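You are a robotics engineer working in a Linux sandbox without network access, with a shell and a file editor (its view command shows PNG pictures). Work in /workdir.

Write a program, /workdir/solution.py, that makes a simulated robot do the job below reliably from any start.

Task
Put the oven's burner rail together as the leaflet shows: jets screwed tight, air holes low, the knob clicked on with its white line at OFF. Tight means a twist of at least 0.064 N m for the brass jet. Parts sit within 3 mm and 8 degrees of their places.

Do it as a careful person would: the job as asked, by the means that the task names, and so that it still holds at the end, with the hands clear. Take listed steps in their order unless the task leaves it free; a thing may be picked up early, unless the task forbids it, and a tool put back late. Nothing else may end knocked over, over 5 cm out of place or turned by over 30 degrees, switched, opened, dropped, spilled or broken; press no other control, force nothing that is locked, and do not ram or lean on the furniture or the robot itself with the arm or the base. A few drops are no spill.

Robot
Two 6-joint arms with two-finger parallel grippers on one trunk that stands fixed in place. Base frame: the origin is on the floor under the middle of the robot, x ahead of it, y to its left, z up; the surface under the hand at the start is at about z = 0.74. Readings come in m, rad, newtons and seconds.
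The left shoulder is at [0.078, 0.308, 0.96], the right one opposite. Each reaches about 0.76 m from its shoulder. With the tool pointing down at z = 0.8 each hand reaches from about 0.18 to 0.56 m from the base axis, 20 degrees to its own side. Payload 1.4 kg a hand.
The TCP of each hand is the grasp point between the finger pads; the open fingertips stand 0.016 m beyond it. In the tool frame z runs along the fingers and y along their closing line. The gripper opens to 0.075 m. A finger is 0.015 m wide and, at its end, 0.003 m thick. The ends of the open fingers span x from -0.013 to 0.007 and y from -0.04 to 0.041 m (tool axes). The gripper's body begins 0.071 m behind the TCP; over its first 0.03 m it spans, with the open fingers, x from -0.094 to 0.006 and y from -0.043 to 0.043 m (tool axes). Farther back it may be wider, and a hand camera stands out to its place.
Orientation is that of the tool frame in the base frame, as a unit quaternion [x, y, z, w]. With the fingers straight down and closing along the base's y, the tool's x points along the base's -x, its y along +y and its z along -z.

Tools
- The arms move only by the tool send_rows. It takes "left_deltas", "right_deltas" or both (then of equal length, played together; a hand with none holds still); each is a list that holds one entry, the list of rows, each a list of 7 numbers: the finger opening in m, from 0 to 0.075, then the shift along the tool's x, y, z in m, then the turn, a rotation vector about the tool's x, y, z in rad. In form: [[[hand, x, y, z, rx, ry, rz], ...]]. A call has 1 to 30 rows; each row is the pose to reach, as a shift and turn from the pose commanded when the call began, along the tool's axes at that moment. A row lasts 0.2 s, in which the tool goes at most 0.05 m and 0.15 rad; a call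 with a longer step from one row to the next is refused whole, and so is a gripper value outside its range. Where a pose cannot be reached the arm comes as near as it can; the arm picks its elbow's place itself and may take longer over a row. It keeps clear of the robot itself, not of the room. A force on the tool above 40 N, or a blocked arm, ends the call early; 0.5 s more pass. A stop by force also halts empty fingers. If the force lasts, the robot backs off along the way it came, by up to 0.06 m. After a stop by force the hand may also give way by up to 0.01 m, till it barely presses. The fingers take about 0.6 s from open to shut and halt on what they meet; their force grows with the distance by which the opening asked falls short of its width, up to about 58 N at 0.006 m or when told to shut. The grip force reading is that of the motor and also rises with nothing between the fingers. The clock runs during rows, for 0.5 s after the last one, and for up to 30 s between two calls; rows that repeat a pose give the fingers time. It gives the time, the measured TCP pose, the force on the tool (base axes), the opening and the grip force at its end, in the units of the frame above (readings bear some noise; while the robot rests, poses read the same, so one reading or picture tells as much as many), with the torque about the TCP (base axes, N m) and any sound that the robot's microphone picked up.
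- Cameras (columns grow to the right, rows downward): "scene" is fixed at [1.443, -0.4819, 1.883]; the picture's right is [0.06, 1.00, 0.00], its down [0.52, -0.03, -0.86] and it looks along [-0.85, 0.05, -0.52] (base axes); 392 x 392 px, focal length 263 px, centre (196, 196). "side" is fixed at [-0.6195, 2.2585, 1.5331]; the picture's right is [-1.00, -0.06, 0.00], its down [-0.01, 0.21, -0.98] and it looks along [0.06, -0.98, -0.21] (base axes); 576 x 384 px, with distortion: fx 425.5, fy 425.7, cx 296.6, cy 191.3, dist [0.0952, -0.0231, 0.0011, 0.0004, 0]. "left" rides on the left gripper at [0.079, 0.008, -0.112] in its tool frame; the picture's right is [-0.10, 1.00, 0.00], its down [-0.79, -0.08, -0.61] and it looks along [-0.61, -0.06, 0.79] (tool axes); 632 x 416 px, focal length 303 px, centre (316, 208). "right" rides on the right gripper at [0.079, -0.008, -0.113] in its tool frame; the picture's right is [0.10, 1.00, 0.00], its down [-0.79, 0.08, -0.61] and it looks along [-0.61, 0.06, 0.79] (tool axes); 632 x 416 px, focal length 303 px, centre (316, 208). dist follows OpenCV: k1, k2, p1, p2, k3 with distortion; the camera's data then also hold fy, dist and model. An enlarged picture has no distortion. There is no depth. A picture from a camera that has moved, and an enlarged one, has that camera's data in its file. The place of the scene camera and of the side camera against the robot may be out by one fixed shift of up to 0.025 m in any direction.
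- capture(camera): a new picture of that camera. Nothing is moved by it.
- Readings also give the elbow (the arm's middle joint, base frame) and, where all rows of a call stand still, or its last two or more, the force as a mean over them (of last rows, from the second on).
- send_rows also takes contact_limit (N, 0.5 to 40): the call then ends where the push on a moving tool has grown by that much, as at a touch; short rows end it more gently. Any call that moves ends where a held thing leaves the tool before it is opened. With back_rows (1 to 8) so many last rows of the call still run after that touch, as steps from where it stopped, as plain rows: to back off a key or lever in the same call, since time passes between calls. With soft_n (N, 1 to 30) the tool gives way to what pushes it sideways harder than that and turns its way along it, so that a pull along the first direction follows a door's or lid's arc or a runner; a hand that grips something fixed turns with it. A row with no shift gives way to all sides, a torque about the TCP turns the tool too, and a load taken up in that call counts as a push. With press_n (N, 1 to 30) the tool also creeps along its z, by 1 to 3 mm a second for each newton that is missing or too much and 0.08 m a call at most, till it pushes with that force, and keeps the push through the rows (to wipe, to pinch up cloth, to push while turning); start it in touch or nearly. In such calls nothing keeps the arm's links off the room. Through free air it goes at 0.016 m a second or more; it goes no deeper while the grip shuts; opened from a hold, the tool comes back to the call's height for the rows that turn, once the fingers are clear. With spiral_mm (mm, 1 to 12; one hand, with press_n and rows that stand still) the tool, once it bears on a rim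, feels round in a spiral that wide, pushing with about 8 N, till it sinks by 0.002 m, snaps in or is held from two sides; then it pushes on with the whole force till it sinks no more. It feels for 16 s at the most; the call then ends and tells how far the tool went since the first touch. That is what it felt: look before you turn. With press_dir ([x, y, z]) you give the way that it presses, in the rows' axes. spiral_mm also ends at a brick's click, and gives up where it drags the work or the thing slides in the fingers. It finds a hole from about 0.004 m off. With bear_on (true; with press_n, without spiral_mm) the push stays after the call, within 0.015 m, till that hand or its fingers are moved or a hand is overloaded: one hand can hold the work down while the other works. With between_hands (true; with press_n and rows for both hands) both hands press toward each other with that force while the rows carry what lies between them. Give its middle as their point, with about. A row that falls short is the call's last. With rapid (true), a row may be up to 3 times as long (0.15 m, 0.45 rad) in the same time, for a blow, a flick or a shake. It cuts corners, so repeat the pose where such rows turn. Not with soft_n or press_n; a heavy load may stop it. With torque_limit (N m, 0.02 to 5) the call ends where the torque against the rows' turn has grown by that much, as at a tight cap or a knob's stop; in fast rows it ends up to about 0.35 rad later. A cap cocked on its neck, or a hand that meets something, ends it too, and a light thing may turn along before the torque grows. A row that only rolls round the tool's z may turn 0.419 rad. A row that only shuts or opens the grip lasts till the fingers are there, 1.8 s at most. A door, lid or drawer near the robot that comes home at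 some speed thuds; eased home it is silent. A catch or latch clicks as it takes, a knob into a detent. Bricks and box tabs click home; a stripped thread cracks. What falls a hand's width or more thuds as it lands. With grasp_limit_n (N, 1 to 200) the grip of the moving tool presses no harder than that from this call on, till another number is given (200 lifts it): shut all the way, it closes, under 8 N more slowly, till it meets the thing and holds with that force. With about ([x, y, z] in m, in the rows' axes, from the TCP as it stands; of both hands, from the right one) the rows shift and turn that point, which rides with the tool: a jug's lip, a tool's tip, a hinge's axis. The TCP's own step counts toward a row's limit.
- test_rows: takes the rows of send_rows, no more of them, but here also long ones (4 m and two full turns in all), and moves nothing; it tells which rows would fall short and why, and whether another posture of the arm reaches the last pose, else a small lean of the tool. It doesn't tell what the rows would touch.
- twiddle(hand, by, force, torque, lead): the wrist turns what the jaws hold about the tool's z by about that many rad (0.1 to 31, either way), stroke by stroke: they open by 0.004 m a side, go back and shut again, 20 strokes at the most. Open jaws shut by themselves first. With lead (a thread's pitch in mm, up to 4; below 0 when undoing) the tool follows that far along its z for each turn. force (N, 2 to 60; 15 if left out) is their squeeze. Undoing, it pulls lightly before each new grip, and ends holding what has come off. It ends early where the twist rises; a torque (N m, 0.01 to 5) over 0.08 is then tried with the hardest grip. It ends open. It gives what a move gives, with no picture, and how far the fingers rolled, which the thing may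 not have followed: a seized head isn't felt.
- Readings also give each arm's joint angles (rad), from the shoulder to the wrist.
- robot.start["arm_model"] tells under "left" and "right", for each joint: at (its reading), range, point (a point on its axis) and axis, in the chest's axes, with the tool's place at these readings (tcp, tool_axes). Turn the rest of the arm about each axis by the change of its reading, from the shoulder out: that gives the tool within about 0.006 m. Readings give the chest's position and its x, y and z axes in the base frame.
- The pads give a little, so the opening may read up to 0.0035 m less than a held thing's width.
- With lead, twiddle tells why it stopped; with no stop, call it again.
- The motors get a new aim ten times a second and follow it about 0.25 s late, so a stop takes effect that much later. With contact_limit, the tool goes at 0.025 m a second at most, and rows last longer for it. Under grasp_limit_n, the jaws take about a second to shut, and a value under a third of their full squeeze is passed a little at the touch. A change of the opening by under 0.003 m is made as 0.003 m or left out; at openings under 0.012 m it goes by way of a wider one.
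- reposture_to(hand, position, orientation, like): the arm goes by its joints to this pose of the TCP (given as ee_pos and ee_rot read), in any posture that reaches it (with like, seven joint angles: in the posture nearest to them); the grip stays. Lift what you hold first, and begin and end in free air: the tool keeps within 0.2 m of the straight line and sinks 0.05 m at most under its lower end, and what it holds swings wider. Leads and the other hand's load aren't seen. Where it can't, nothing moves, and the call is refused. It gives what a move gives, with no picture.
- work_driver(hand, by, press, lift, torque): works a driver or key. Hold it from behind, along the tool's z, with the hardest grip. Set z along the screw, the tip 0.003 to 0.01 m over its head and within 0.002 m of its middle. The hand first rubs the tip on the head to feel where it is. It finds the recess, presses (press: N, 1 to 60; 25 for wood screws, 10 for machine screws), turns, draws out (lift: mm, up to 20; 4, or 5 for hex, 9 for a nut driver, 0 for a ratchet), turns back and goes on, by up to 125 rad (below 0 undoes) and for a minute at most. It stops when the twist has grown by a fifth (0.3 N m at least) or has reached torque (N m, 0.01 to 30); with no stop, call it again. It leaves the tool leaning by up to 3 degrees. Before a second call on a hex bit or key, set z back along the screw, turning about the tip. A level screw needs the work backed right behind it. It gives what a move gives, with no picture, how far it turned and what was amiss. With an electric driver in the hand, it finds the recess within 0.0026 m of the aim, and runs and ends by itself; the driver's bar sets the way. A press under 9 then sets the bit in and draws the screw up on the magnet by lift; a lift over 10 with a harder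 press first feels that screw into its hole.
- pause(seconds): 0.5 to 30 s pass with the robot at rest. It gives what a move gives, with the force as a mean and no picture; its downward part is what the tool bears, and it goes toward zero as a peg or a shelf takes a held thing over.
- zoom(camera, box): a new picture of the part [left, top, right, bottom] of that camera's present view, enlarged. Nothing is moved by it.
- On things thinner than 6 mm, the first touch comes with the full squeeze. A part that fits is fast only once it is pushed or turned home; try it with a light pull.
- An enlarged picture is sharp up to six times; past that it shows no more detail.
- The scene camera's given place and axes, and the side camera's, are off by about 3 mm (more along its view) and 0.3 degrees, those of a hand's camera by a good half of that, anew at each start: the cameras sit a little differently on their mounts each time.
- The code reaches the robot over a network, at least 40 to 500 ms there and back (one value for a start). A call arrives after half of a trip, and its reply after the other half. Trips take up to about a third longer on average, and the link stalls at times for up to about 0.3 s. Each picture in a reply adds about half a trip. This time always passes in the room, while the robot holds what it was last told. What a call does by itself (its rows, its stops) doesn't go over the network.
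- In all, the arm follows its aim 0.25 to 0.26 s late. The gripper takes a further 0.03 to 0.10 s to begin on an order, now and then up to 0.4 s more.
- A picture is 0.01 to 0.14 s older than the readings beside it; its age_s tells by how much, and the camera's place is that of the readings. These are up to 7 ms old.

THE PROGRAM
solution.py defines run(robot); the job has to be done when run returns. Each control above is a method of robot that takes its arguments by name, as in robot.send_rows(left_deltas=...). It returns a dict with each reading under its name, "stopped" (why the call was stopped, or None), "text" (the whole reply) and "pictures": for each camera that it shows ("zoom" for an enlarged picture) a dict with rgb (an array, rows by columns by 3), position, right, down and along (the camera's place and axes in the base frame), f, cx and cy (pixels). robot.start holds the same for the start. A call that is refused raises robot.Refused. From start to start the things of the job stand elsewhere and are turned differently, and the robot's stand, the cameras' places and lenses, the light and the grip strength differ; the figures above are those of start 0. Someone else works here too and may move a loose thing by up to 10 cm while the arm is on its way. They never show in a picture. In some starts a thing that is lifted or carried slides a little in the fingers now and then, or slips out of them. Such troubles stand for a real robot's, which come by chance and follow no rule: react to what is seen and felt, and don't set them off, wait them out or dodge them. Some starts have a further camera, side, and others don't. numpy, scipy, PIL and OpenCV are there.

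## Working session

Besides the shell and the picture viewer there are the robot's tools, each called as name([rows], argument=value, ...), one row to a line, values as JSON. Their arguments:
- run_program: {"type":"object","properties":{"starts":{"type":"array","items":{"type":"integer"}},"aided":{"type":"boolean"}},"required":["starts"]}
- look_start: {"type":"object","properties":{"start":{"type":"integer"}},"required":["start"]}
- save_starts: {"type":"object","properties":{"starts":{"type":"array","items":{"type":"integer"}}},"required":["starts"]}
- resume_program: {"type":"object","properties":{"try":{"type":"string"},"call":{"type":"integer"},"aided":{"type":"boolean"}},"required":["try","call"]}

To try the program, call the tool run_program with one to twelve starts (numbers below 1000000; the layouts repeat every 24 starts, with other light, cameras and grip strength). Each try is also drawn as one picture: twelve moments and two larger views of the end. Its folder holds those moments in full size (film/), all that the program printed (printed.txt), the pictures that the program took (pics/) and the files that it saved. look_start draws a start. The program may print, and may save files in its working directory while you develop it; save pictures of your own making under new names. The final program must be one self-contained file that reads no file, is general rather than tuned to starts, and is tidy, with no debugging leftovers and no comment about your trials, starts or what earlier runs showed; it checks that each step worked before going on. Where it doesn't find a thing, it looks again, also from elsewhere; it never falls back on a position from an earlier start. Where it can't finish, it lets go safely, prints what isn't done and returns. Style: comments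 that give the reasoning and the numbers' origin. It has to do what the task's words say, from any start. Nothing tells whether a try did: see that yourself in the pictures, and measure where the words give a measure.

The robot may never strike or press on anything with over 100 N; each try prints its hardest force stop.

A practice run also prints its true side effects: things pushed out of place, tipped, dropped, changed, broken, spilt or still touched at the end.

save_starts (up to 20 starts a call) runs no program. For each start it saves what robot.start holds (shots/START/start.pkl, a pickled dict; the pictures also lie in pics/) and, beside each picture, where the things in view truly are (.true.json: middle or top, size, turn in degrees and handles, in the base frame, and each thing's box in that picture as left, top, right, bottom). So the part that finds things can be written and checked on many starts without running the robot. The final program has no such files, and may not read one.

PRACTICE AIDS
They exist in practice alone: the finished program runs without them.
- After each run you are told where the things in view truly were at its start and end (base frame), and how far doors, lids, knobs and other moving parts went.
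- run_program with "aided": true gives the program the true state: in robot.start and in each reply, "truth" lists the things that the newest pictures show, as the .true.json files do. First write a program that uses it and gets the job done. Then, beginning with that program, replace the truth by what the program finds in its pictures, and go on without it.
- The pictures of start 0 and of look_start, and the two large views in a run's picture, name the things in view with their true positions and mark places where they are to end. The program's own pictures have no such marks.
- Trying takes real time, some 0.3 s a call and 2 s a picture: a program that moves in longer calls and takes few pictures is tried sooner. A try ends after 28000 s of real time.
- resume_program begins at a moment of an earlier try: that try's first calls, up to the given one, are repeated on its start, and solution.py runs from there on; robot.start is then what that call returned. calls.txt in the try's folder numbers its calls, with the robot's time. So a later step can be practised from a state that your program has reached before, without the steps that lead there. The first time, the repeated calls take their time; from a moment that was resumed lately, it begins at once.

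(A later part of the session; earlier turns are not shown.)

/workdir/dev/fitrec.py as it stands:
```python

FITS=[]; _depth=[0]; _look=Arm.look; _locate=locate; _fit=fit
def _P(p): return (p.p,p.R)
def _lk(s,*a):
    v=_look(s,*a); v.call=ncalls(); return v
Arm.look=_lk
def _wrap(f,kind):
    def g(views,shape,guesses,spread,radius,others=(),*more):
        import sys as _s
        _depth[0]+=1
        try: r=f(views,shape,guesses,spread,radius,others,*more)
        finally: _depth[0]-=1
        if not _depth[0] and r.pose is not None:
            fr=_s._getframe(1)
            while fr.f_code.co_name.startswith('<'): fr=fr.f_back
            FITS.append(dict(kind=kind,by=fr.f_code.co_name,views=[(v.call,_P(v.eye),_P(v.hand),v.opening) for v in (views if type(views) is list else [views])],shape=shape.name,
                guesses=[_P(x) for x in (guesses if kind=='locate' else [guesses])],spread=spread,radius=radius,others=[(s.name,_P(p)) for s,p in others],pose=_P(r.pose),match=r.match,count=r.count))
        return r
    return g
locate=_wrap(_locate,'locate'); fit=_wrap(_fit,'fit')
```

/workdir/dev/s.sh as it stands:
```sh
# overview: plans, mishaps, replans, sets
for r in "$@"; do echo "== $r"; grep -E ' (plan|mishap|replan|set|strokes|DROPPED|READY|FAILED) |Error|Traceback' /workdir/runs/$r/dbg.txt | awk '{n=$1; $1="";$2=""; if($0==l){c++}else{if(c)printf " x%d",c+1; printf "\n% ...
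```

```bash
cd /workdir; cat src/h_job.py
```

```text
# ---------------------------------------------------------------------------- the job

# Hand poses as (x, y, z, azimuth, tilt). From the surveys the two cameras cover all the table in reach.
PARK = {"left": (0.23, 0.50, 0.97, 0, 0), "right": (0.27, -0.42, 0.97, 0, 0)}
SURVEY = {"left": [(0.41, 0.26, 0.96, 0, 0.22), (0.47, 0.36, 0.96, 0, 0.35), (0.34, 0.33, 0.96, 0, 0.1), (0.26, 0.3, 0.96, 0, 0), PARK["left"]],
          "right": [(0.41, -0.05, 0.96, 0.15, 0.22), (0.45, -0.14, 0.96, 0.15, 0.35), (0.34, -0.08, 0.96, 0.15, 0.1), (0.26, -0.08, 0.96, 0.15, 0)]}
CARRY_GRIP = 40     # N
SCREW_GRIP = 38     # N; the pads then slip on a jet at 0.2 to 0.6 N m, which its thread bears
TWIST = 0.15        # N m beyond the wrist's friction: over twice the 0.064 that counts as tight
KNOB_TWIST = 0.3    # N m; the knob turns on its shaft at about 0.15
THREAD = 3.8 * MM   # how far a jet sinks in its three turns
SOCKET = 12 * MM    # how far a tube reaches into a burner head
MISSES = 3          # after so many vain visits to its seat, a part is set down and taken anew
PATIENCE = 30       # steps for one seat; it takes 2 to 7 when all goes well


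class Job:
    def __init__(self, robot):
        self.robot, self.world = robot, World(Calibration())
        self.arms = [Arm(robot, side, self.world.calibration) for side in ("left", "right")]
        self.planner, self.scout = Planner(self.world, self.arms), Scout(self.world)
        self.hold, self.parked, self.views, self.bound_for = None, set(), [], None
        places = zip(("first", "middle", "last"), STUDS, (LONG_TUBE, SHORT_TUBE, LONG_TUBE), (LARGE_HEAD, SMALL_HEAD, LARGE_HEAD))
        jets, tubes, heads = [], [], []
        for place, stud, tube, head in places:
            jets.append(Seat(place + " jet", JET, stud + UP * THREAD, 9 * MM - THREAD, home=stud))
            tubes.append(Seat(place + " mixer tube", tube, stud, JET.height, base=jets[-1]))
            heads.append(Seat(place + " burner head", head, stud + UP * (tube.height - SOCKET), SOCKET, base=tubes[-1]))
        self.seats = [*jets, *tubes, *heads, Seat("knob", KNOB, SHAFT + UP * 7 * MM, 5.3 * MM, home=SHAFT + UP * 0.6 * MM)]

    # ------------------------------------------------------------------------ getting about

    def travel(self, arm, goal):
        """Take a hand to a pose, once the other one is out of the way."""
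        for other in self.arms:
            if other is not arm:
                self.park(other)
        self.parked.discard(arm)
        self.bound_for = arm, arm.reach(goal)
        arm.follow(self.planner.route(arm, goal, self.hold))

    def park(self, arm):
        if arm not in self.parked:
            *place, azimuth, tilt = PARK[arm.side]
            arm.follow(self.planner.route(arm, Pose(place, pointing(azimuth, tilt))))
            self.parked.add(arm)

    def rise(self, arm, height):
        arm.follow(arm.straight(raised(arm, arm.pose, arm.pose.p[2] + height), 0.015))

    def survey(self, thorough=False):
        for arm in self.arms:
            for *place, azimuth, tilt in SURVEY[arm.side]:
                arm.grip = 0.075
                self.travel(arm, Pose(place, pointing(azimuth, tilt)))
                view = self.scout.scan(arm, thorough)
                if arm.side in self.world.calibration.sighted:
                    self.views.append(view)
                if thorough and not self.scout.missing():
                    return

    def look_around(self, point, distance):
        """Take a hand to one place after another from which a point shows."""
        for arm, hand in self.planner.lookouts(point, distance):
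            arm.grip = 0.075
            self.travel(arm, hand)
            yield arm

    def find_all(self):
        """Look for what is missing: round where it was last seen, then over the whole table."""
        for shape in self.scout.missing():
            if shape in self.scout.trail and shape in self.scout.missing():
                for arm in self.look_around(np.r_[self.scout.trail[shape][:2], TABLE], 0.17):
                    self.scout.scan(arm, True)
                    if shape not in self.scout.missing():
                        break
        if self.scout.missing():
            self.survey(True)
        if self.scout.missing():
            raise Mishap("not found: " + ", ".join(shape.name for shape in self.scout.missing()))

    # ------------------------------------------------------------------------ handling a part

    def fetch(self, seat):
        """Pick up a part for a seat or, if none can be got at, the part that stands nearest to one."""
        self.find_all()
        loose = self.world.loose()
        wanted = [part for part in loose if part.shape is seat.shape]
        plan = self.planner.plan(wanted, seat)
        apart = {part: min(np.linalg.norm(part.mid - other.mid) for other in wanted) for part in loose if part not in wanted}
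        for part in sorted(apart, key=apart.get):
            if plan is None and apart[part] < 0.12:
                plan = self.planner.plan([part], self.seat_for(part.shape))
        if plan is None:
            for part in wanted:   # perhaps it isn't lying as it seemed to
                self.scout.forget(part)
            raise Mishap(f"no hand can get at the {seat.shape.name}")
        DEBUG('plan', plan[1], plan[0])
        part = plan[1].part
        if part.votes or part.circled or part.shape is KNOB and elevation(part.pose) < 75 * DEG:
            return self.pick(*plan)
        # Which way round it is decides how to take it. If no side tells, a look in the fingers or at another spot will.
        part.circled = True
        for arm in itertools.islice(self.look_around(part.mid, 0.1), 4):
            if not self.scout.check(arm, part):
                return self.scout.forget(part)
            if part.votes:
                return

    def seat_for(self, shape):
        return next(seat for seat in self.seats if seat.shape is shape and not seat.part)

    def pick(self, hand, hold):
        """Grasp a part and lift it; but if the look from above it spoils the plan, leave it."""
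        arm, part, planned = hold.arm, hold.part, hold.part.pose
        arm.grip = opening_for(hold.width)
        above = clearing(hand, part)
        self.travel(arm, raised(arm, hand, hand.p[2] + above + 0.035))
        self.scout.scan(arm)
        for close in (False, True):
            if close:
                arm.settle(hand.shifted(UP * above))
                if not self.scout.check(arm, part):
                    self.scout.forget(part)
            # The hand follows the part's shift and its turn about the upright.
            shift, turned = part.mid - planned @ part.shape.mid, part.pose.minus(planned)[3:]
            hand, planned = hand.swung(UP * turned[2], part.mid - shift).shifted(shift), part.pose
            changed = part not in self.world.parts or np.linalg.norm(shift) > 0.02 or np.linalg.norm(turned) > 30 * DEG
            if changed or not self.planner.allows(arm, hand, arm.grip):
                return DEBUG('replan', shift, turned)
        arm.settle(hand, 2.5 * MM, 2.2 * MM)
        hold.pose = hold.taken = arm.pose.inv() @ part.pose
        self.world.parts.remove(part)
        self.hold = hold
        arm.set_grip(0, CARRY_GRIP)
        DEBUG('grip', arm)
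        if abs(arm.opening - hold.width) > 5 * MM:
            self.let_go(part.pose)
            raise Mishap(f"the fingers didn't close on the {part.shape.name} as planned")
        arm.load = part.shape.weight
        self.rise(arm, 0.025)

    def let_go(self, pose):
        """Open the fingers on a part that will rest at this pose, and lift them clear."""
        arm, part = self.hold.arm, self.hold.part
        part.pose, part.circled, width, self.hold = pose, False, self.hold.width, None
        self.world.parts.append(part)
        arm.load = 0.0
        arm.set_grip(opening_for(width))
        self.rise(arm, clearing(arm.pose, part) + 0.01)
        return part

    def set_down(self):
        """Put the held part on the table so that it can be taken up in a better way."""
        hold, arm, seat = self.hold, self.hold.arm, self.seat_for(self.hold.shape)
        _, hand, then = self.planner.setting(hold, seat, arm.pose.p)
        if hand is None:
            raise Mishap(f"no place to set the {hold.shape.name} down")
        DEBUG('set', hand, then)
        self.travel(arm, hand.shifted(UP * 0.03))
        arm.settle(hand.shifted(UP * 0.02))
        planned = hand @ hold.pose
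        self.scout.measure_hold(arm.look(arm.pose @ hold.pose @ hold.shape.mid, hold.shape.size + hold.slack() / 2 + 0.012), hold)
        # If it has pivoted in the fingers, the hand makes up for that as far as it can.
        better = planned @ hold.pose.inv()
        hand = better if self.planner.allows(arm, better, opening_for(hold.width)) else hand
        lowest = min((hand @ hold.pose @ hold.shape.skin)[:, 2].min(), (hand @ TIPS)[:, 2].min())
        arm.press([(hand.shifted(UP * (TABLE + gap * MM - lowest)), push) for gap, push in ((12, 0), (4, 0), (-1, 0.5))])
        DEBUG('at', arm, hand)
        self.planner.rested.append(Part(hold.shape, hold.part.pose))
        part = self.let_go(then.pose)
        # If it seemed the right way round and yet didn't go on, it is made out afresh.
        suspect, seat.misses = part.votes > 0 and seat.misses >= MISSES, 0
        if suspect or not self.scout.check(arm, part):
            self.scout.forget(part)

    def mount(self, seat, hand):
        """Lower the held part onto its seat by sight, and let go once it is seen to be on."""
        hold, arm = self.hold, self.hold.arm
        spin = Pose(R=self.world.rail.R.T @ hand.R @ hold.pose.R)
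        self.travel(arm, raised(arm, hand, hand.p[2] + seat.guide + 0.025 + hold.slack()))
        if hold.slack():
            self.scout.measure_hold(arm.look(arm.pose @ hold.pose.p, hold.shape.height), hold)
            hand = self.world.rail @ Pose(seat.foot) @ spin @ hold.pose.inv()
            if not self.planner.allows(arm, hand, opening_for(hold.width)):
                raise Mishap(f"the {seat.name} has slipped in the fingers")
        for gap in (0.022, 0.007):
            arm.settle(hand.shifted(UP * (seat.guide + gap)))
            target, _ = self.scout.measure_seat(arm, seat, hold)
            hand = target @ spin @ hold.pose.inv()
            if np.linalg.norm((hand.p - arm.pose.p)[:2]) > 0.025 or not self.planner.allows(arm, hand, opening_for(hold.width)):
                raise Mishap(f"the way to the {seat.name}'s seat has changed")
        if hold.part.votes <= 0:
            seat.misses = MISSES
            raise Mishap(f"the {seat.name} may be the wrong way round")
        seat.misses += 1
        centred = False
        for force in (3, 4.5, 6, 8):   # an outstretched arm needs more to give way sideways
            if not centred:
                arm.settle(hand.shifted(UP * (seat.guide + 0.005)), 1.2 * MM)
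            # Down into the chamfer, then a light push, and only then the rest of the way.
            arm.press([(hand.shifted(UP * (seat.guide * share + gap * MM)), force * push)
                       for share, gap, push in ((1, 1, 0), (1, -2, 0), (1, -2, 0.5), (1, -2, 1), (0.5, -1, 1), (0, 0, 1))[3 * centred:]])
            DEBUG('at', arm, hand)
            target, _ = self.scout.measure_seat(arm, seat, hold)
            hand = target @ spin @ hold.pose.inv()
            off = (arm.pose @ hold.pose).p - target.p
            DEBUG('seated', seat, off)
            if off[2] < min(0.55 * seat.guide, 6 * MM) and np.hypot(*off[:2]) < 3 * MM:
                break
            if not self.planner.allows(arm, hand, opening_for(hold.width)):
                raise Mishap(f"the {seat.name} has slipped in the fingers")
            centred = not centred and np.hypot(*off[:2]) < 1.5 * MM and off[2] < seat.guide
            if not centred:
                self.rise(arm, max(seat.guide - off[2], 0) + 0.006)
        else:
            raise Mishap(f"the {seat.name} didn't go on")
        if seat.shape is KNOB:
            # It may be on without a click having been heard, so whatever happens it is let go, not pulled at.
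            with contextlib.suppress(Mishap):
                self.click_on(hand)
        seat.done = seat.shape is not JET
        seat.part, hold.part.seat = hold.part, seat
        self.let_go(seat.pose(self.world.rail))
        self.confirm(seat, arm)

    def click_on(self, hand):
        """The knob's spring clip takes at 18 to 28 N; the push grows until it does."""
        arm, arm.snapped = self.hold.arm, False
        for force in (18, 24, 30, 34):
            if not arm.snapped:
                arm.press([(hand, force * share) for share in (0.4, 0.8, 1)])
                DEBUG('at', arm, hand)

    def standing(self, seat, arm):
        """The pose of a part put on its seat, and the nudge from there to where the seat's part
        is seen; None unless it sits squarely there."""
        try:
            target, view = self.scout.measure_seat(arm, seat)
        except Mishap:
            return None
        spread = spread_of(np.array([2, 2, 4]), np.array([3, 3, 6]))
        found = locate(view, seat.shape, spun(seat.shape, target), spread, 0.012, self.world.things(seat.part)[1:])
        DEBUG('standing', seat, found, target)
        off = found.pose.minus(target)
        seat.part.count(mark_vote(view, seat.shape, found.pose))
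        highest = (seat.home - seat.foot)[2] * seat.done + (2.5 if seat.shape is JET or seat.shape is KNOB else 3.5) * MM
        square = np.hypot(*off[:2]) < 3 * MM and off[2] < highest and np.hypot(*off[3:5]) < 8 * DEG
        return (target, off) if found.match > 0.8 * GOOD and square and seat.part.votes > 0 else None

    def confirm(self, seat, arm=None):
        """Make sure that a seat's part sits right. It counts as loose again only if three views agree."""
        arms = itertools.chain([arm] if arm else [], self.look_around(seat.part.mid, 0.1))
        for arm in itertools.islice(arms, 3):
            if seen := self.standing(seat, arm):
                return seen
        part, seat.part, seat.done = seat.part, None, False
        part.seat = None
        if not arm or not self.scout.check(arm, part):
            self.scout.forget(part)
        raise Mishap(f"the {seat.name} doesn't sit right")

    def aligned(self, seat, arm, hands):
        """Hand poses about a jet, corrected by sight. The arm's error differs along the stroke,
        so the jet is measured from both ends and the middle."""
        marks, sights = [len(hands) - 1, len(hands) // 2, 0], []
        for k in marks:
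            self.travel(arm, hands[k].shifted(UP * 0.025))
            seen = self.standing(seat, arm)
            if not seen:
                self.confirm(seat)
                raise Mishap(f"the {seat.name} doesn't show from where it is to be turned")
            sights.append((arm.q, arm.pose.inv() @ seen[0].p))
        errors = [arm.pose_at(q) @ point - self.world.rail @ seat.foot for q, point in sights]
        DEBUG('errors', errors)
        shifts = np.vander(np.arange(len(hands)), 3) @ np.polyfit(marks, errors, 2)
        return [hand.shifted(shift) for hand, shift in zip(hands, shifts)]

    def screw(self, seat):
        """Turn a jet stroke by stroke until it stops one stroke and, gripped anew, the next at its start."""
        arm, hands = self.planner.strokes(seat)
        DEBUG('strokes', arm, hands)
        arm.grip = opening = opening_for(2 * JET.radius)
        hands = self.aligned(seat, arm, hands)
        forth, start = [arm.reach(hand) for hand in hands], hands[0]
        trim, stopped, tight = np.zeros(3), False, False
        # The thread takes three turns; five allow for strokes that slip.
        for _ in range(int(5 * 2 * np.pi / STROKE_STEP / (len(hands) - 1)) + 2):
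            off = arm.pose.p - start.p
            if np.hypot(*off[:2]) > 4.5 * MM or abs(off[2]) > 3.5 * MM:
                arm.settle(start, 3 * MM, 3 * MM)
            arm.set_grip(0, SCREW_GRIP)
            DEBUG('stroke0', arm, start)
            if abs(arm.opening - 2 * JET.radius) > 4 * MM:
                arm.set_grip(opening)
                break
            # Unless it bears down, the wandering arm may lift the jet off before the thread has caught.
            before, stopped = stopped, arm.follow(forth[1:], push=2.5, torque_limit=TWIST)
            reached = np.argmin(np.linalg.norm(forth - arm.q, axis=1))
            DEBUG('stroke1', arm, hands[reached], stopped, int(reached))
            arm.set_grip(opening)
            if tight := before and stopped and reached <= 3:
                break
            # The way back is a little higher. It ends about as far off each time, so that is allowed for.
            arm.follow([arm.reach(hands[k].shifted(trim * (1 - k / (reached + 1)) + UP * min(1.5 * k, 5) * MM))
                        for k in range(reached, -1, -1)])
            trim = np.clip(trim + 0.6 * (start.p - arm.pose.p), -8 * MM, 8 * MM)
        self.rise(arm, 0.03)
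        _, off = self.confirm(seat, arm)
        if not tight or off[2] > -0.4 * THREAD:
            raise Mishap(f"the {seat.name} isn't down and tight")
        seat.done = True

    def turn_to_off(self, seat, twist):
        """Turn the clicked-on knob by its fin, which is seen to stand askew by twist."""
        seat.part.pose = seat.pose(self.world.rail) @ Pose(R=turn(UP * twist))
        picks = [pick for pick in self.planner.picks(seat.part) if pick[2].width < KNOB.radius]
        if not picks:
            raise Mishap("no hand can get at the knob's fin")
        _, hand, hold = picks[0]
        arm, hold.arm.grip = hold.arm, opening_for(hold.width)
        self.travel(arm, hand.shifted(UP * 0.025))
        seen = self.standing(seat, arm)
        if not seen:
            raise Mishap("the knob doesn't show from where it is to be turned")
        knob = seen[0].nudged(seen[1] * (1, 1, 1, 0, 0, 1))
        hand = knob @ hold.pose.inv()
        arm.settle(hand, 2 * MM, 2.5 * MM)
        arm.set_grip(0, CARRY_GRIP)
        arm.follow([arm.reach(hand.swung(-UP * seen[1][5] * k / 8, knob.p)) for k in range(1, 9)], torque_limit=KNOB_TWIST)
        arm.set_grip(opening_for(hold.width))
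        self.rise(arm, 0.03)

    # ------------------------------------------------------------------------ the whole

    def step(self, seat):
        if self.hold:
            cost, hand = self.planner.mounting(self.hold, seat) if self.hold.shape is seat.shape else (np.inf, None)
            return self.mount(seat, hand) if np.isfinite(cost) and seat.misses < MISSES and not seat.part else self.set_down()
        return self.screw(seat) if seat.part else self.fetch(seat)

    def recover(self):
        """After a mishap: shun its pose, note a part that has left the fingers, and get the hands clear."""
        if self.bound_for:
            self.planner.troubled.append(self.bound_for)
        if self.hold and self.hold.arm.opening < self.hold.width - 5 * MM:
            self.hold.part.pose = self.hold.arm.pose @ self.hold.pose
            self.scout.forget(self.hold.part)
            self.hold.arm.load, self.hold = 0.0, None
        for arm in self.arms:
            if arm not in self.parked:
                with contextlib.suppress(Mishap):
                    if not self.hold and arm.grip == 0:
                        arm.set_grip(min(arm.opening + SPARE, 0.075))
                    self.rise(arm, float(np.clip(TABLE + 0.2 - arm.pose.p[2], 0, 0.035)))

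    def take_stock(self):
        self.survey()
        self.find_all()
        self.world.carve(self.views)

    def inspect(self):
        """Whether the finished rail is right as it is. A head at its height vouches for the tube under it."""
        for seat in self.seats[-4:]:
            try:
                _, off = self.confirm(seat)
            except Mishap:
                if seat.base and not seat.part:
                    self.confirm(seat.base)
                raise
        if abs(off[5]) < 4 * DEG:   # half of what is allowed
            return True
        self.turn_to_off(seat, off[5])
        return False

    def run(self):
        """Take the next open step until none is left. Gives the last mishap if one step fails too often."""
        tries, inspected = collections.Counter(), False
        while not inspected:
            seat = next((seat for seat in self.seats if not seat.done), None)
            tries[seat] += 1
            try:
                if self.world.table is None:
                    self.take_stock()
                elif seat:
                    self.step(seat)
                else:
                    inspected = self.inspect()
                if tries[seat] > PATIENCE and not inspected:
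                    raise Mishap("no way was found")
            except Mishap as mishap:
                DEBUG('mishap', mishap)
                self.recover()
                if tries[seat] > PATIENCE:
                    return mishap
        return None

    def withdraw(self):
        """Put down what is still held, and take both hands out of the way."""
        with contextlib.suppress(Mishap):
            if self.hold:
                self.set_down()
        with contextlib.suppress(Mishap):
            if self.hold:   # with no better place for it, it is lowered onto whatever lies below
                arm, pose = self.hold.arm, self.hold.arm.pose @ self.hold.pose
                drop = (pose @ self.hold.shape.skin)[:, 2].min() - self.world.floor(pose.p)
                arm.follow(arm.straight(arm.pose.shifted(-UP * drop)), contact_limit=10)
        with contextlib.suppress(Mishap):
            if self.hold:
                self.let_go(self.hold.arm.pose @ self.hold.pose)
        for arm in self.arms:
            with contextlib.suppress(Mishap):
                self.park(arm)


def run(robot):
    job = Job(robot)
    trouble = job.run()
    job.withdraw()
    if trouble:
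        undone = ", ".join(seat.name for seat in job.seats if not seat.done) or "the last look over the rail"
        print(f"Stopped: {trouble}. Not done: {undone}.")
    else:
        print("The burner rail is put together.")
```

```bash
cd /workdir; cat dev/x_drop.py; T=40 sh dev/s.sh 037_start120 037_start123 037_start128 2>&1 | cut -c1-220 | head -130
```

```text
import types
def main(robot):
    job=Job(robot); job.take_stock(); W,P=job.world,job.planner
    rng=np.random.default_rng(int(robot.start['left_ee_pos'][0]*1e4))
    for seat in (job.seats[7],job.seats[9],job.seats[6]):
        for _ in range(5):
            if not job.hold:
                try: job.fetch(seat)
                except Mishap as m: DEBUG('mishap',m); job.recover()
        hold=job.hold; arm=hold.arm
        for other in W.loose():
            if other.shape is seat.shape: other.seat=types.SimpleNamespace(pose=lambda rail,rel=W.rail.inv()@other.pose:rail@rel)
        spot=next(P.spots(arm,hold.part,seat,arm.pose.p))[1]; t0=tilt_of(hold.pose.inv())
        hands=[Pose(spot+UP*rng.uniform(.06,.12),pointing(a,t)) for a in AZIMUTHS for t in TILTS if abs(t-t0)>55*DEG]
        hands=[h for h in hands if np.isfinite(P.cost(arm,h,0.075))]
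        if not hands: hands=[Pose(spot+UP*.12,arm.pose.R)]
        job.travel(arm,hands[rng.integers(len(hands))])
        hold.part.pose=arm.pose@hold.pose; arm.set_grip(0.075); job.scout.forget(hold.part); arm.load,job.hold=0.0,None
        DEBUG('DROPPED',seat.name,mm(hold.part.mid),'el%.0f'%(elevation(hold.part.pose)/DEG)); job.recover(); P.troubled.clear()
        for n in range(16):
            try:
                if job.hold:
                    ok=np.isfinite(P.mounting(job.hold,seat)[0]) and job.hold.shape is seat.shape
                    if ok:
                        job.scout.measure_hold(job.hold.arm.look(job.hold.arm.pose@job.hold.pose@seat.shape.mid,0.05),job.hold); DEBUG('READY',seat.name,n)
                    job.set_down()
                    if ok: break
                else: job.fetch(seat)
            except Mishap as m:
                DEBUG('mishap',m); job.recover()
                if 'not found' in str(m): return
        else: DEBUG('FAILED',seat.name); return
== 037_start120

52 plan R smbuhe [322,-114,764] az90 t28 w42
65 DROPPED middle burner head [293,-71,842] el19
70 plan R smbuhe [349,-130,759] az90 t45 w42
84 set [303,-82,769] az-60 t-38 el-0
107 plan R smbuhe [292,-88,770] az-56 t20 w42
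117 set [304,-83,770] az-45 t-38 el90
126 plan R smbuhe [301,-87,767] az105 t28 w42
139 READY middle burner head 5
139 set [360,-63,767] az75 t28 el90
148 plan L gakn [254,69,766] az-151 t20 w32
163 DROPPED knob [252,30,819] el33
239 plan L shmitu [324,100,787] az-75 t28 w25
242 plan L shmitu [320,99,788] az-60 t28 w25
252 set [317,178,786] az45 t28 el90
261 plan L gakn [332,81,767] az30 t-32 w34
265 replan [0. 0. 0.] [0. 0. 0.]
378 mishap not found: gas knob
== 037_start123

46 plan L smbuhe [369,173,767] az-30 t20 w42
60 DROPPED middle burner head [367,186,848] el26
66 plan R smbuhe [322,126,760] az120 t45 w42
72 replan [0. 0. 0.] [0. 0. 0.]
77 plan L smbuhe [376,155,759] az30 t45 w42
89 set [419,325,770] az75 t-38 el-0
103 plan L smbuhe [429,327,769] az79 t-32 w42
115 set [359,181,770] az-0 t-20 el0
124 plan L smbuhe [352,183,771] az-0 t28 w42
134 set [420,327,769] az90 t-38 el89
143 plan L smbuhe [420,325,769] az15 t20 w42
155 READY middle burner head 8
155 set [359,180,768] az-15 t20 el90
164 plan R gakn [373,69,767] az27 t28 w32
177 DROPPED knob [338,8,819] el31
183 plan R gakn [356,-18,767] az127 t20 w34
195 set [347,5,767] az45 t-10 el-0
204 plan L gakn [334,-4,763] az39 t35 w34
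211 replan [0. 0. 0.] [0. 0. 0.]
216 plan R gakn [341,-2,763] az37 t10 w34
226 set [349,-2,766] az-15 t-20 el-0
240 plan R gakn [334,6,767] az-8 t10 w34
251 set [348,-4,768] az-30 t-20 el-0
265 plan L gakn [332,3,766] az-27 t20 w34
277 set [342,-7,767] az-75 t-10 el-0
286 plan L gakn [335,10,765] az-74 t35 w34
291 replan [0. 0. 0.] [0. 0. 0.]
295 plan L gakn [337,5,767] az-72 t20 w34
305 set [347,1,767] az15 t-10 el-0
314 plan R gakn [336,-2,764] az21 t10 w34
320 replan [0. 0. 0.] [0. 0. 0.]
324 plan R gakn [340,2,763] az21 t10 w34
334 set [335,11,767] az105 t-20 el-0
349 plan L gakn [346,-5,766] az-71 t-10 w34
363 FAILED knob
== 037_start128

40 plan L smbuhe [373,-127,764] az-60 t20 w42
57 DROPPED middle burner head [290,32,794] el33
63 plan L smbuhe [321,81,761] az-120 t40 w42
75 set [318,405,769] az120 t-45 el-0
90 plan L smbuhe [321,402,771] az-60 t-32 w42
102 READY middle burner head 3
102 set [314,405,766] az-60 t45 el90
111 plan L gakn [372,-36,769] az-59 t20 w32
124 DROPPED knob [336,-13,829] el26
130 plan R gakn [319,47,765] az32 t-0 w34
140 set [324,12,765] az120 t28 el-0
155 plan L gakn [321,25,767] az-66 t20 w34
165 set [327,14,768] az-45 t-10 el-0
174 plan R gakn [317,23,765] az-37 t-0 w34
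180 replan [0. 0. 0.] [0. 0. 0.]
185 plan L gakn [317,23,768] az-37 t10 w34
195 set [320,11,766] az-90 t-20 el-0
208 plan L gakn [320,31,764] az-100 t35 w34
214 replan [-0. 0. 0.] [ 0 2 -1]
214 plan L gakn [317,31,765] az-100 t35 w34
224 set [324,18,767] az-15 t-0 el0
237 plan L gakn [310,20,768] az-23 t10 w34
247 set [327,25,766] az45 t-20 el-0
260 plan R gakn [319,9,766] az50 t20 w34
271 set [321,28,766] az75 t-10 el-0
280 plan R gakn [321,12,762] az85 t28 w34
286 replan [0. 0. 0.] [0. 0. 0.]
291 plan L gakn [322,7,765] az-96 t-20 w34
301 FAILED knob
```

```bash
cd /workdir; T=40 sh dev/s.sh 037_start121 037_start127 037_start130 037_start135 037_start140 2>&1 | cut -c1-200 | head -150; cat dev/s.sh dev/v.sh dev/mk.sh
```

```text
== 037_start121

42 plan L smbuhe [381,37,765] az-60 t28 w42
56 DROPPED middle burner head [336,32,808] el26
62 plan L smbuhe [362,79,761] az45 t45 w42
72 set [478,344,769] az90 t-38 el-0
86 plan L smbuhe [470,339,769] az87 t40 w42
96 set [481,347,765] az90 t-38 el90
105 plan L smbuhe [477,339,764] az15 t28 w42
117 READY middle burner head 5
117 set [477,279,769] az-0 t28 el90
126 plan L gakn [405,100,767] az-103 t20 w32
139 DROPPED knob [407,67,849] el33
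144 plan L gakn [423,97,770] az-130 t20 w32
156 READY knob 1
156 set [396,61,768] az-30 t20 el90
165 plan L labuhe [374,-54,768] az-90 t28 w56
177 DROPPED first burner head [336,-6,826] el26
183 plan L labuhe [326,-49,766] az-135 t28 w56
197 READY first burner head 1
197 set [340,5,767] az-105 t28 el90
== 037_start127

39 plan L smbuhe [406,-4,767] az-60 t35 w42
46 replan [0. 0. 0.] [0. 0. 0.]
51 plan L smbuhe [461,-88,768] az-45 t35 w42
66 DROPPED middle burner head [392,-10,801] el18
72 plan R smbuhe [424,34,761] az75 t45 w42
82 set [403,-5,768] az-45 t-38 el-0
98 plan R smbuhe [399,-6,770] az-47 t40 w42
109 set [402,-5,764] az-45 t-38 el90
118 plan L smbuhe [399,5,771] az-60 t35 w42
131 READY middle burner head 5
131 set [376,344,767] az-60 t35 el90
140 plan L gakn [386,102,768] az-3 t20 w12
152 DROPPED knob [375,29,792] el26
157 plan L gakn [385,42,766] az-118 t40 w34
167 set [378,131,762] az-105 t-32 el90
176 plan L gakn [381,136,771] az74 t20 w12
189 READY knob 3
189 set [377,41,768] az-45 t20 el90
198 plan L labuhe [469,103,766] az-30 t40 w56
211 DROPPED first burner head [427,144,794] el19
217 plan L labuhe [456,161,766] az30 t40 w56
229 READY first burner head 1
229 set [414,140,765] az-15 t35 el90
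== 037_start130

50 plan L smbuhe [345,152,767] az-30 t20 w42
63 DROPPED middle burner head [316,151,826] el27
68 plan L smbuhe [333,204,760] az60 t45 w42
74 replan [0. 0. 0.] [0. 0. 0.]
78 plan L smbuhe [359,278,759] az75 t45 w42
88 set [341,254,769] az-90 t-38 el-0
101 plan L smbuhe [350,260,771] az-93 t35 w42
111 set [324,198,768] az0 t-32 el90
120 plan L smbuhe [315,197,769] az60 t20 w42
132 READY middle burner head 6
132 set [318,123,768] az-45 t20 el90
141 plan L gakn [389,66,767] az-103 t20 w12
153 DROPPED knob [362,35,798] el26
158 plan L gakn [376,48,771] az-65 t-10 w32
170 READY knob 1
170 set [322,220,770] az-15 t-10 el90
179 plan L labuhe [350,-104,769] az-90 t20 w56
196 DROPPED first burner head [336,-11,802] el27
203 plan L labuhe [331,-46,766] az-135 t20 w56
217 READY first burner head 1
217 set [341,1,769] az-105 t20 el90
== 037_start135

40 plan R smbuhe [587,-200,765] az15 t40 w42
45 replan [0. 0. 0.] [0. 0. 0.]
45 plan R smbuhe [572,-195,763] az15 t40 w42
58 DROPPED middle burner head [351,85,809] el7
64 plan R smbuhe [366,82,770] az-45 t-32 w42
79 READY middle burner head 1
79 set [362,91,770] az105 t45 el90
89 plan L gakn [332,-100,765] az-117 t28 w12
92 plan R gakn [329,-105,768] az53 t20 w12
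104 DROPPED knob [314,-92,816] el34
109 plan L gakn [310,-72,769] az-155 t28 w32
123 READY knob 1
123 set [379,-54,768] az-75 t28 el90
132 plan L labuhe [418,-120,765] az-45 t28 w56
146 DROPPED first burner head [421,207,839] el18
151 plan L labuhe [433,280,766] az-15 t28 w56
163 READY first burner head 1
163 set [416,320,767] az0 t20 el90
== 037_start140

39 plan L smbuhe [328,-60,765] az-135 t20 w42
53 DROPPED middle burner head [314,-27,805] el35
59 plan R smbuhe [330,22,759] az120 t45 w42
69 set [324,-24,770] az-45 t-38 el-0
83 plan R smbuhe [321,-26,772] az-40 t20 w42
93 set [326,-23,771] az-45 t-38 el90
102 plan L smbuhe [323,-19,766] az-150 t20 w42
116 READY middle burner head 5
116 set [318,42,769] az-120 t20 el90
125 plan L gakn [401,172,769] az-20 t20 w32
138 DROPPED knob [354,235,847] el33
152 plan L shmitu [347,308,787] az60 t20 w25
155 plan L shmitu [346,310,789] az45 t20 w25
165 set [358,241,787] az-15 t20 el90
174 plan L gakn [357,320,768] az-31 t-32 w34
178 replan [0. 0. 0.] [0. 0. 0.]
206 plan R gakn [560,51,812] az37 t40 w34
211 replan [0. 0. 0.] [0. 0. 0.]
221 plan L gakn [499,202,799] az-11 t20 w34
225 replan [0. 0. 0.] [0. 0. 0.]
325 plan L brje [439,225,760] az-101 t40 w18
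337 set [426,191,764] az60 t-32 el90
347 plan L brje [419,184,763] az-15 t20 w18
357 set [436,279,761] az-0 t20 el90
366 plan L brje [438,279,762] az-0 t20 w18
376 set [359,320,761] az-45 t20 el90
385 mishap no hand can get at the gas knob
449 plan L gakn [375,236,766] az52 t10 w34
455 replan [0. 0. 0.] [0. 0. 0.]
459 plan L gakn [338,112,770] az-131 t-10 w32
467 plan L lomitu [312,152,807] az30 t28 w25
477 FAILED knob
# overview: plans, mishaps, replans, sets
for r in "$@"; do echo "== $r"; grep -E ' (plan|mishap|replan|set|strokes|DROPPED|READY|FAILED) |Error|Traceback' /workdir/runs/$r/dbg.txt | awk '{n=$1; $1="";$2=""; if($0==l){c++}else{if(c)printf " x%d",c+1; printf "\n%s%s",n,substr($0,2,100); c=0}; l=$0} END{print ""}' | sed -e 's/\.[0-9]//g' -e 's/left/L/' -e 's/right/R/' | tail -${T:-40}; done
# usage: v.sh run from to [exclude-regex]
awk -v a=$2 -v b=$3 '$1+0>=a && $1+0<=b || !($1 ~ /^[0-9]+$/)' /workdir/runs/$1/dbg.txt | grep -v -E " (${4:-rail|identify}) " | grep -v 'check.*False' | sed -e 's/\["[a-z]* joints allow[^"]*"\]*//' -e 's/the commanded pose is now the measured one//' | cut -c1-${W:-170}
cd /workdir; cat src/*.py dev/rec.py dev/fitrec.py dev/dbg.py $1 > solution.py; python3 -c "import solution"
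```

```bash
cd /workdir; W=190 sh dev/v.sh 037_start123 177 270 'rail|settle' | head -90; ls runs/037_start123 runs/037_start123/film
```

```text
177 375s DROPPED knob [338.0,8.5,819.1] el31
183 388s identify gakn 0.84 n113 [357.6,-19.8,754.1] el-31  true[365.0,-20.0,752.0] y-52 t121
183 388s vote gakn 0
183 388s plan right gakn [356.6,-18.5,767.5] az127 t20 w34
191 423s check gakn 0.87 n125 [354.5,-17.1,750.7] el-33 (True,) true[365.0,-20.0,752.0] y-52 t121
191 423s vote gakn 0
194 431s grip 32.9 36.6
195 432s set [347.1,5.4,767.8] az45 t-10 el-0
199 444s hold 0.81 change [2.1,1.6,-1.2] [-0.7,1.5,-0.1] at [-3.8,2.7,8.5]
200 448s at [1.4,1.4,0.2] [0.6,-0.5,0.3] F[-2.9,-3.1,-0.4] T[0.03,-0.01,0.01] op32.9  
204 452s check gakn 0.54 n130 [334.3,-4.6,753.3] el-2 (True,) true[344.0,-6.0,752.0] y-142 t121
204 452s vote gakn 1
204 452s plan left gakn [334.1,-4.8,763.1] az39 t35 w34
211 484s check gakn 0.42 n140 [336.3,-6.8,755.6] el-2 (True,) true[344.0,-6.0,752.0] y-142 t121
211 484s replan [0. 0. 0.] [0. 0. 0.]
216 496s identify gakn 0.77 n113 [338.3,-4.3,749.6] el-32  true[344.0,-6.0,752.0] y-142 t121
216 496s vote gakn 0
216 496s plan right gakn [341.1,-2.1,763.3] az37 t10 w34
222 516s check gakn 0.86 n107 [337.5,-3.4,751.3] el-32 (True,) true[344.0,-6.0,752.0] y-142 t121
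222 516s vote gakn 0
225 523s grip 32.9 38.2
226 524s set [349.7,-2.8,766.0] az-15 t-20 el-0
230 535s hold 0.88 change [1.6,2.5,-0.8] [14.9,-1.0,5.8] at [-4.2,2.8,6.5]
231 540s at [2.6,1.8,2.6] [0.6,-0.7,0.1] F[-4.0,-2.0,1.0] T[0.09,-0.04,0.03] op32.9  
235 543s check gakn 0.38 n129 [330.6,7.9,761.2] el1 (True,) true[340.0,7.0,752.0] y172 t121
240 555s identify gakn 0.82 n130 [331.3,6.6,753.5] el-31  true[340.0,7.0,752.0] y172 t121
240 555s vote gakn 0
240 555s plan right gakn [334.8,6.1,767.1] az-8 t10 w34
247 581s check gakn 0.86 n108 [331.0,9.4,753.2] el-31 (True,) true[340.0,7.0,752.0] y172 t121
247 581s vote gakn 0
250 588s grip 33.1 37.8
251 590s set [348.8,-4.2,768.3] az-30 t-20 el-0
255 600s hold 0.85 change [-0.8,3.6,1.4] [8.5,-1.6,2.3] at [-7.7,2.8,10.8]
256 605s at [-1.1,-1.3,-0.7] [0.1,0.0,0.0] F[-3.7,-2.2,-1.6] T[0.08,-0.05,0.09] op33.0  
260 609s check gakn 0.30 n129 [331.4,3.0,756.9] el1 (True,) true[339.0,4.0,752.0] y152 t121
265 620s identify gakn 0.86 n121 [330.8,3.9,753.5] el-31  true[339.0,4.0,752.0] y152 t121
265 620s vote gakn 0
265 620s plan left gakn [332.2,3.2,766.8] az-27 t20 w34
runs/037_start123:
calls.txt
dbg.txt
film
film.png
fits.pkl
log.pkl
pics
printed.txt
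solution.py

runs/037_start123/film:
00_0s.png
01_24s.png
02_62s.png
03_94s.png
04_145s.png
05_191s.png
06_286s.png
07_358s.png
08_507s.png
09_634s.png
10_832s.png
11_900s.png
```

```bash
cd /workdir; W=190 sh dev/v.sh 037_start120 160 280 'rail|settle' | head -90; cat dev/dbg.py | head -70
```

```text
163 305s DROPPED knob [252.1,30.1,819.7] el33
168 313s identify gakn 0.53 n55 [358.8,-65.8,755.5] el-3  true[83.0,-72.0,151.0] y15 t127
169 313s identify gakn 0.32 n88 [494.5,101.7,761.2] el90  true[83.0,-72.0,151.0] y15 t127
170 313s identify gakn 0.34 n76 [340.6,-1.0,753.7] el-31  true[83.0,-72.0,151.0] y15 t127
174 327s identify gakn 0.41 n125 [217.5,-22.0,754.6] el-30  true[83.0,-72.0,151.0] y15 t127
175 327s identify gakn 0.57 n60 [371.2,-66.5,752.0] el-31  true[83.0,-72.0,151.0] y15 t127
176 327s identify gakn 0.46 n119 [220.6,50.0,753.0] el-29  true[83.0,-72.0,151.0] y15 t127
177 327s identify gakn 0.45 n42 [344.3,101.2,753.3] el-31  true[83.0,-72.0,151.0] y15 t126
178 327s identify gakn 0.28 n127 [283.6,81.1,754.3] el-2  true[83.0,-72.0,151.0] y15 t127
182 345s identify gakn 0.57 n60 [363.9,-67.3,754.7] el-3  true[83.0,-72.0,151.0] y15 t127
183 345s identify gakn 0.41 n91 [149.1,-30.1,750.2] el-30  true[83.0,-72.0,151.0] y15 t127
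184 345s identify gakn 0.52 n129 [193.4,78.7,755.4] el-0  true[83.0,-72.0,151.0] y15 t127
185 345s identify gakn 0.38 n117 [158.5,-85.1,754.2] el-28  true[83.0,-72.0,151.0] y15 t127
186 345s identify gakn 0.39 n124 [218.3,68.8,757.9] el-5  true[83.0,-72.0,151.0] y15 t127
190 364s identify gakn 0.50 n58 [361.0,-66.6,755.7] el-3  true[83.0,-72.0,151.0] y15 t127
191 364s identify gakn 0.48 n113 [357.8,-64.9,758.7] el-89  true[83.0,-72.0,151.0] y15 t127
192 364s identify gakn 0.28 n135 [220.8,108.1,755.3] el-3  true[83.0,-72.0,151.0] y15 t127
197 381s identify gakn 0.49 n63 [355.0,-79.6,753.1] el89  true[83.0,-72.0,151.0] y15 t126
198 381s identify gakn 0.38 n114 [258.6,35.0,752.5] el-26  true[83.0,-72.0,151.0] y15 t126
199 381s identify gakn 0.48 n112 [229.9,74.1,758.5] el-1  true[83.0,-72.0,151.0] y15 t127
200 381s identify gakn 0.47 n113 [212.1,92.4,759.1] el-1  true[83.0,-72.0,151.0] y15 t127
201 381s identify gakn 0.53 n124 [229.2,65.9,757.9] el1  true[83.0,-72.0,151.0] y15 t127
208 410s identify gakn 0.34 n119 [162.3,138.9,752.8] el-32  true[83.0,-72.0,151.0] y15 t127
212 418s identify gakn 0.34 n114 [258.5,-10.0,752.5] el-27  
213 418s identify gakn 0.33 n117 [258.3,-12.4,752.5] el-27  
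219 436s identify gakn 0.40 n116 [536.8,112.5,790.5] el-31  
220 436s identify gakn 0.40 n123 [494.7,-36.8,784.6] el-33  
227 451s identify gakn 0.42 n67 [556.6,92.3,796.0] el-90  
228 451s identify gakn 0.36 n123 [527.6,-16.4,793.3] el89  
229 451s identify gakn 0.39 n130 [529.3,-8.6,792.6] el90  
230 451s identify gakn 0.33 n135 [489.7,-61.1,786.8] el-90  
231 451s identify gakn 0.46 n65 [323.8,82.1,758.9] el-2  
235 468s identify gakn 0.32 n113 [496.1,-80.1,786.3] el90  
236 468s identify gakn 0.52 n55 [361.9,-70.6,752.5] el-30  
237 468s identify gakn 0.39 n78 [534.9,-47.4,798.4] el-89  
238 468s identify gakn 0.55 n50 [333.2,77.6,751.8] el-31  
239 468s identify gakn 0.67 n68 [330.8,80.7,758.3] el-0  
239 468s vote gakn 0
239 468s plan left shmitu [324.0,100.0,787.1] az-75 t28 w25
242 485s check shmitu 0.74 n163 [322.8,96.0,767.6] el90 (True,) true[314.0,103.0,765.0] y172 t0
242 485s vote shmitu 1
242 485s plan left shmitu [320.8,99.6,788.9] az-60 t28 w25
248 498s check shmitu 0.83 n171 [322.2,96.1,765.8] el90 (True,) true[314.0,103.0,765.0] y172 t0
248 498s vote shmitu 2
251 505s grip 23.6 38.6
252 506s set [317.4,178.2,786.2] az45 t28 el90
256 518s hold 0.84 change [0.9,1.5,0.1] [-0.6,0.1,0.3] at [19.8,0.7,42.2]
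257 522s at [-1.9,1.3,0.6] [-0.1,0.1,-0.4] F[-3.4,3.3,2.1] T[-0.02,0.01,-0.05] op23.6  
261 525s check shmitu 0.77 n172 [318.4,180.5,766.6] el89 (True,) true[307.0,187.0,765.0] y-88 t0
261 525s vote shmitu 2
261 525s plan left gakn [332.4,81.6,767.0] az30 t-32 w34
265 538s check gakn 0.16 n127 [357.3,73.1,758.9] el-0 (True,) 
265 538s replan [0. 0. 0.] [0. 0. 0.]
269 545s identify gakn 0.55 n92 [456.2,8.5,761.4] el-29  
270 545s identify gakn 0.36 n32 [513.9,-179.3,759.4] el-3  
271 545s identify gakn 0.56 n84 [458.2,7.8,760.9] el-30  
272 545s identify gakn 0.33 n57 [439.9,-42.8,755.1] el-90  
273 545s identify gakn 0.57 n95 [457.2,8.4,761.7] el-30  
277 565s identify gakn 0.52 n94 [458.9,39.3,760.4] el89  
278 565s identify gakn 0.31 n106 [381.8,62.3,752.8] el-31  
279 565s identify gakn 0.32 n106 [574.1,99.8,796.3] el90  
280 565s identify gakn 0.36 n111 [452.9,94.0,748.2] el-33  

import time as _time, traceback as _tb
class Halt(Exception): pass
def STOP(): raise Halt()
OUT=[]; _t0=_time.time()
def sn(shape): return ''.join(w[:2] for w in shape.name.split())
def mm(v): return np.round(np.asarray(v)*1e3,1).tolist()
def e6(e): return '%s %s'%(mm(e[:3]),np.round(np.degrees(e[3:]),1).tolist())
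def hp(h): return '%s az%.0f t%.0f'%(mm(h.p),np.degrees(heading(-np.cross(h.R[:,1],-UP))),tilt_of(h)/DEG)
def tru(shape,mid):
    T=[t for l in LOG[-3:] if l[2] for t in l[2].get('truth',[]) if t['name']==shape.name]
    if not T: return ''
    t=min(T,key=lambda t:np.linalg.norm(t['centre']-mid)); return 'true%s y%.0f t%.0f'%(mm(t['centre']),t['yaw'],t.get('tilt',-1))
def extra(r): return [l for l in r['text'].split('\n') if l and not l.startswith(('left_','right_','chest','time','stops so far')) and 'joints allow' not in l]
def DEBUG(k,*a):
    if k=='rail': s='%.2f n%d'%(a[0].match,a[0].count)
    elif k=='vote': s='%s %d'%(sn(a[0].shape),a[1])
    elif k in('check','identify'):
        m=a[1].pose@a[0].shape.mid; s='%s %.2f n%d %s el%.0f %s %s'%(sn(a[0].shape),a[1].match,a[1].count,mm(m),elevation(a[1].pose)/DEG,a[2:] or '',tru(a[0].shape,m))
    elif k=='hold': s='%.2f change %s at %s'%(a[2].match,e6(a[1].minus(a[0].pose)),mm(a[1].p))
    elif k=='base': s='%.2f %s'%(a[0].match,e6(a[0].pose.minus(a[1])))
    elif k=='plan': s='%s %s %s w%.0f'%(a[0].arm.side,sn(a[0].shape),hp(a[1]),a[0].width*1e3)
    elif k in('at','stroke0','stroke1'): s='%s F%s T%s op%.1f %s %s'%(e6(a[0].pose.minus(a[1])),a[0].force.tolist(),a[0].reply[a[0].side+'_torque'],a[0].opening*1e3,a[2:] or '',extra(a[0].reply) or '')
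    elif k=='settle':
        A=a[0]; J=A.kin.forward(a[2])[1]; g=-J[2]/STIFFNESS; e=A.kin.inverse(A.read)-a[2]+A.trim
        s='%s w%.2f op%.0f'%(mm(A.pose.p-a[1].p),A.load+g@e/(g@g),A.opening*1e3)
    elif k=='grip': s='%.1f %s'%(a[0].opening*1e3,a[0].reply[a[0].side+'_gripper_force'])
    elif k=='set': s='%s el%.0f'%(hp(a[0]),elevation(a[1].pose)/DEG)
    elif k=='seated': s='%s %s'%(a[0].name,mm(a[1]))
    elif k=='standing': s='%s %.2f %s %s'%(a[0].name,a[1].match,e6(a[1].pose.minus(a[2])),tru(a[0].shape,a[1].pose.p))
    elif k=='strokes': s='%s %s .. %s'%(a[0].side,hp(a[1][0]),hp(a[1][-1]))
    elif k=='errors': s=str(mm(a[0]))
    else: s=' '.join(map(str,a))
    t=next((l[2]['time'] for l in LOG[::-1] if l[2] and 'time' in l[2]),0)
    OUT.append('%d %.0fs %s %s'%(ncalls(),t,k,s.replace(', ',',')))
    if _stream: open('dbg.txt','a').write(OUT[-1]+'\n')
    if k=='mishap':
        DEBUG.n+=1
        if DEBUG.n>MAXMISHAPS: STOP()
DEBUG.n=0; MAXMISHAPS=30
_run=run
def run(robot):
    robot=Rec(robot)
    try: main(robot)
    except Halt: print('halt at',ncalls())
    except Exception: OUT.append(_tb.format_exc()); print('CRASH',_tb.format_exc()[-300:])
    finally:
        import resource; print('mem',resource.getrusage(resource.RUSAGE_SELF).ru_maxrss//1000,end=' '); dump(); _pk.dump(FITS,open('fits.pkl','wb')); open('dbg.txt','w').write('\n'.join(OUT)+'\n'); print('mishaps',DEBUG.n,'wall %.0f cpu %.0f'%(_time.time()-_t0,_time.process_time()))
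def main(robot): _run(robot)
class Live(BaseException): pass
def upto(robot):
    """replays the job as far as the log goes and hands it over"""
    job=Job(robot); real=robot._r
    class Trap:
        def __getattr__(s,n):
            def g(**kw): raise Live()
            return g
    robot._r=Trap()
    try: job.run()
    except Live: pass
    robot._r=real; OUT.clear(); return job
```

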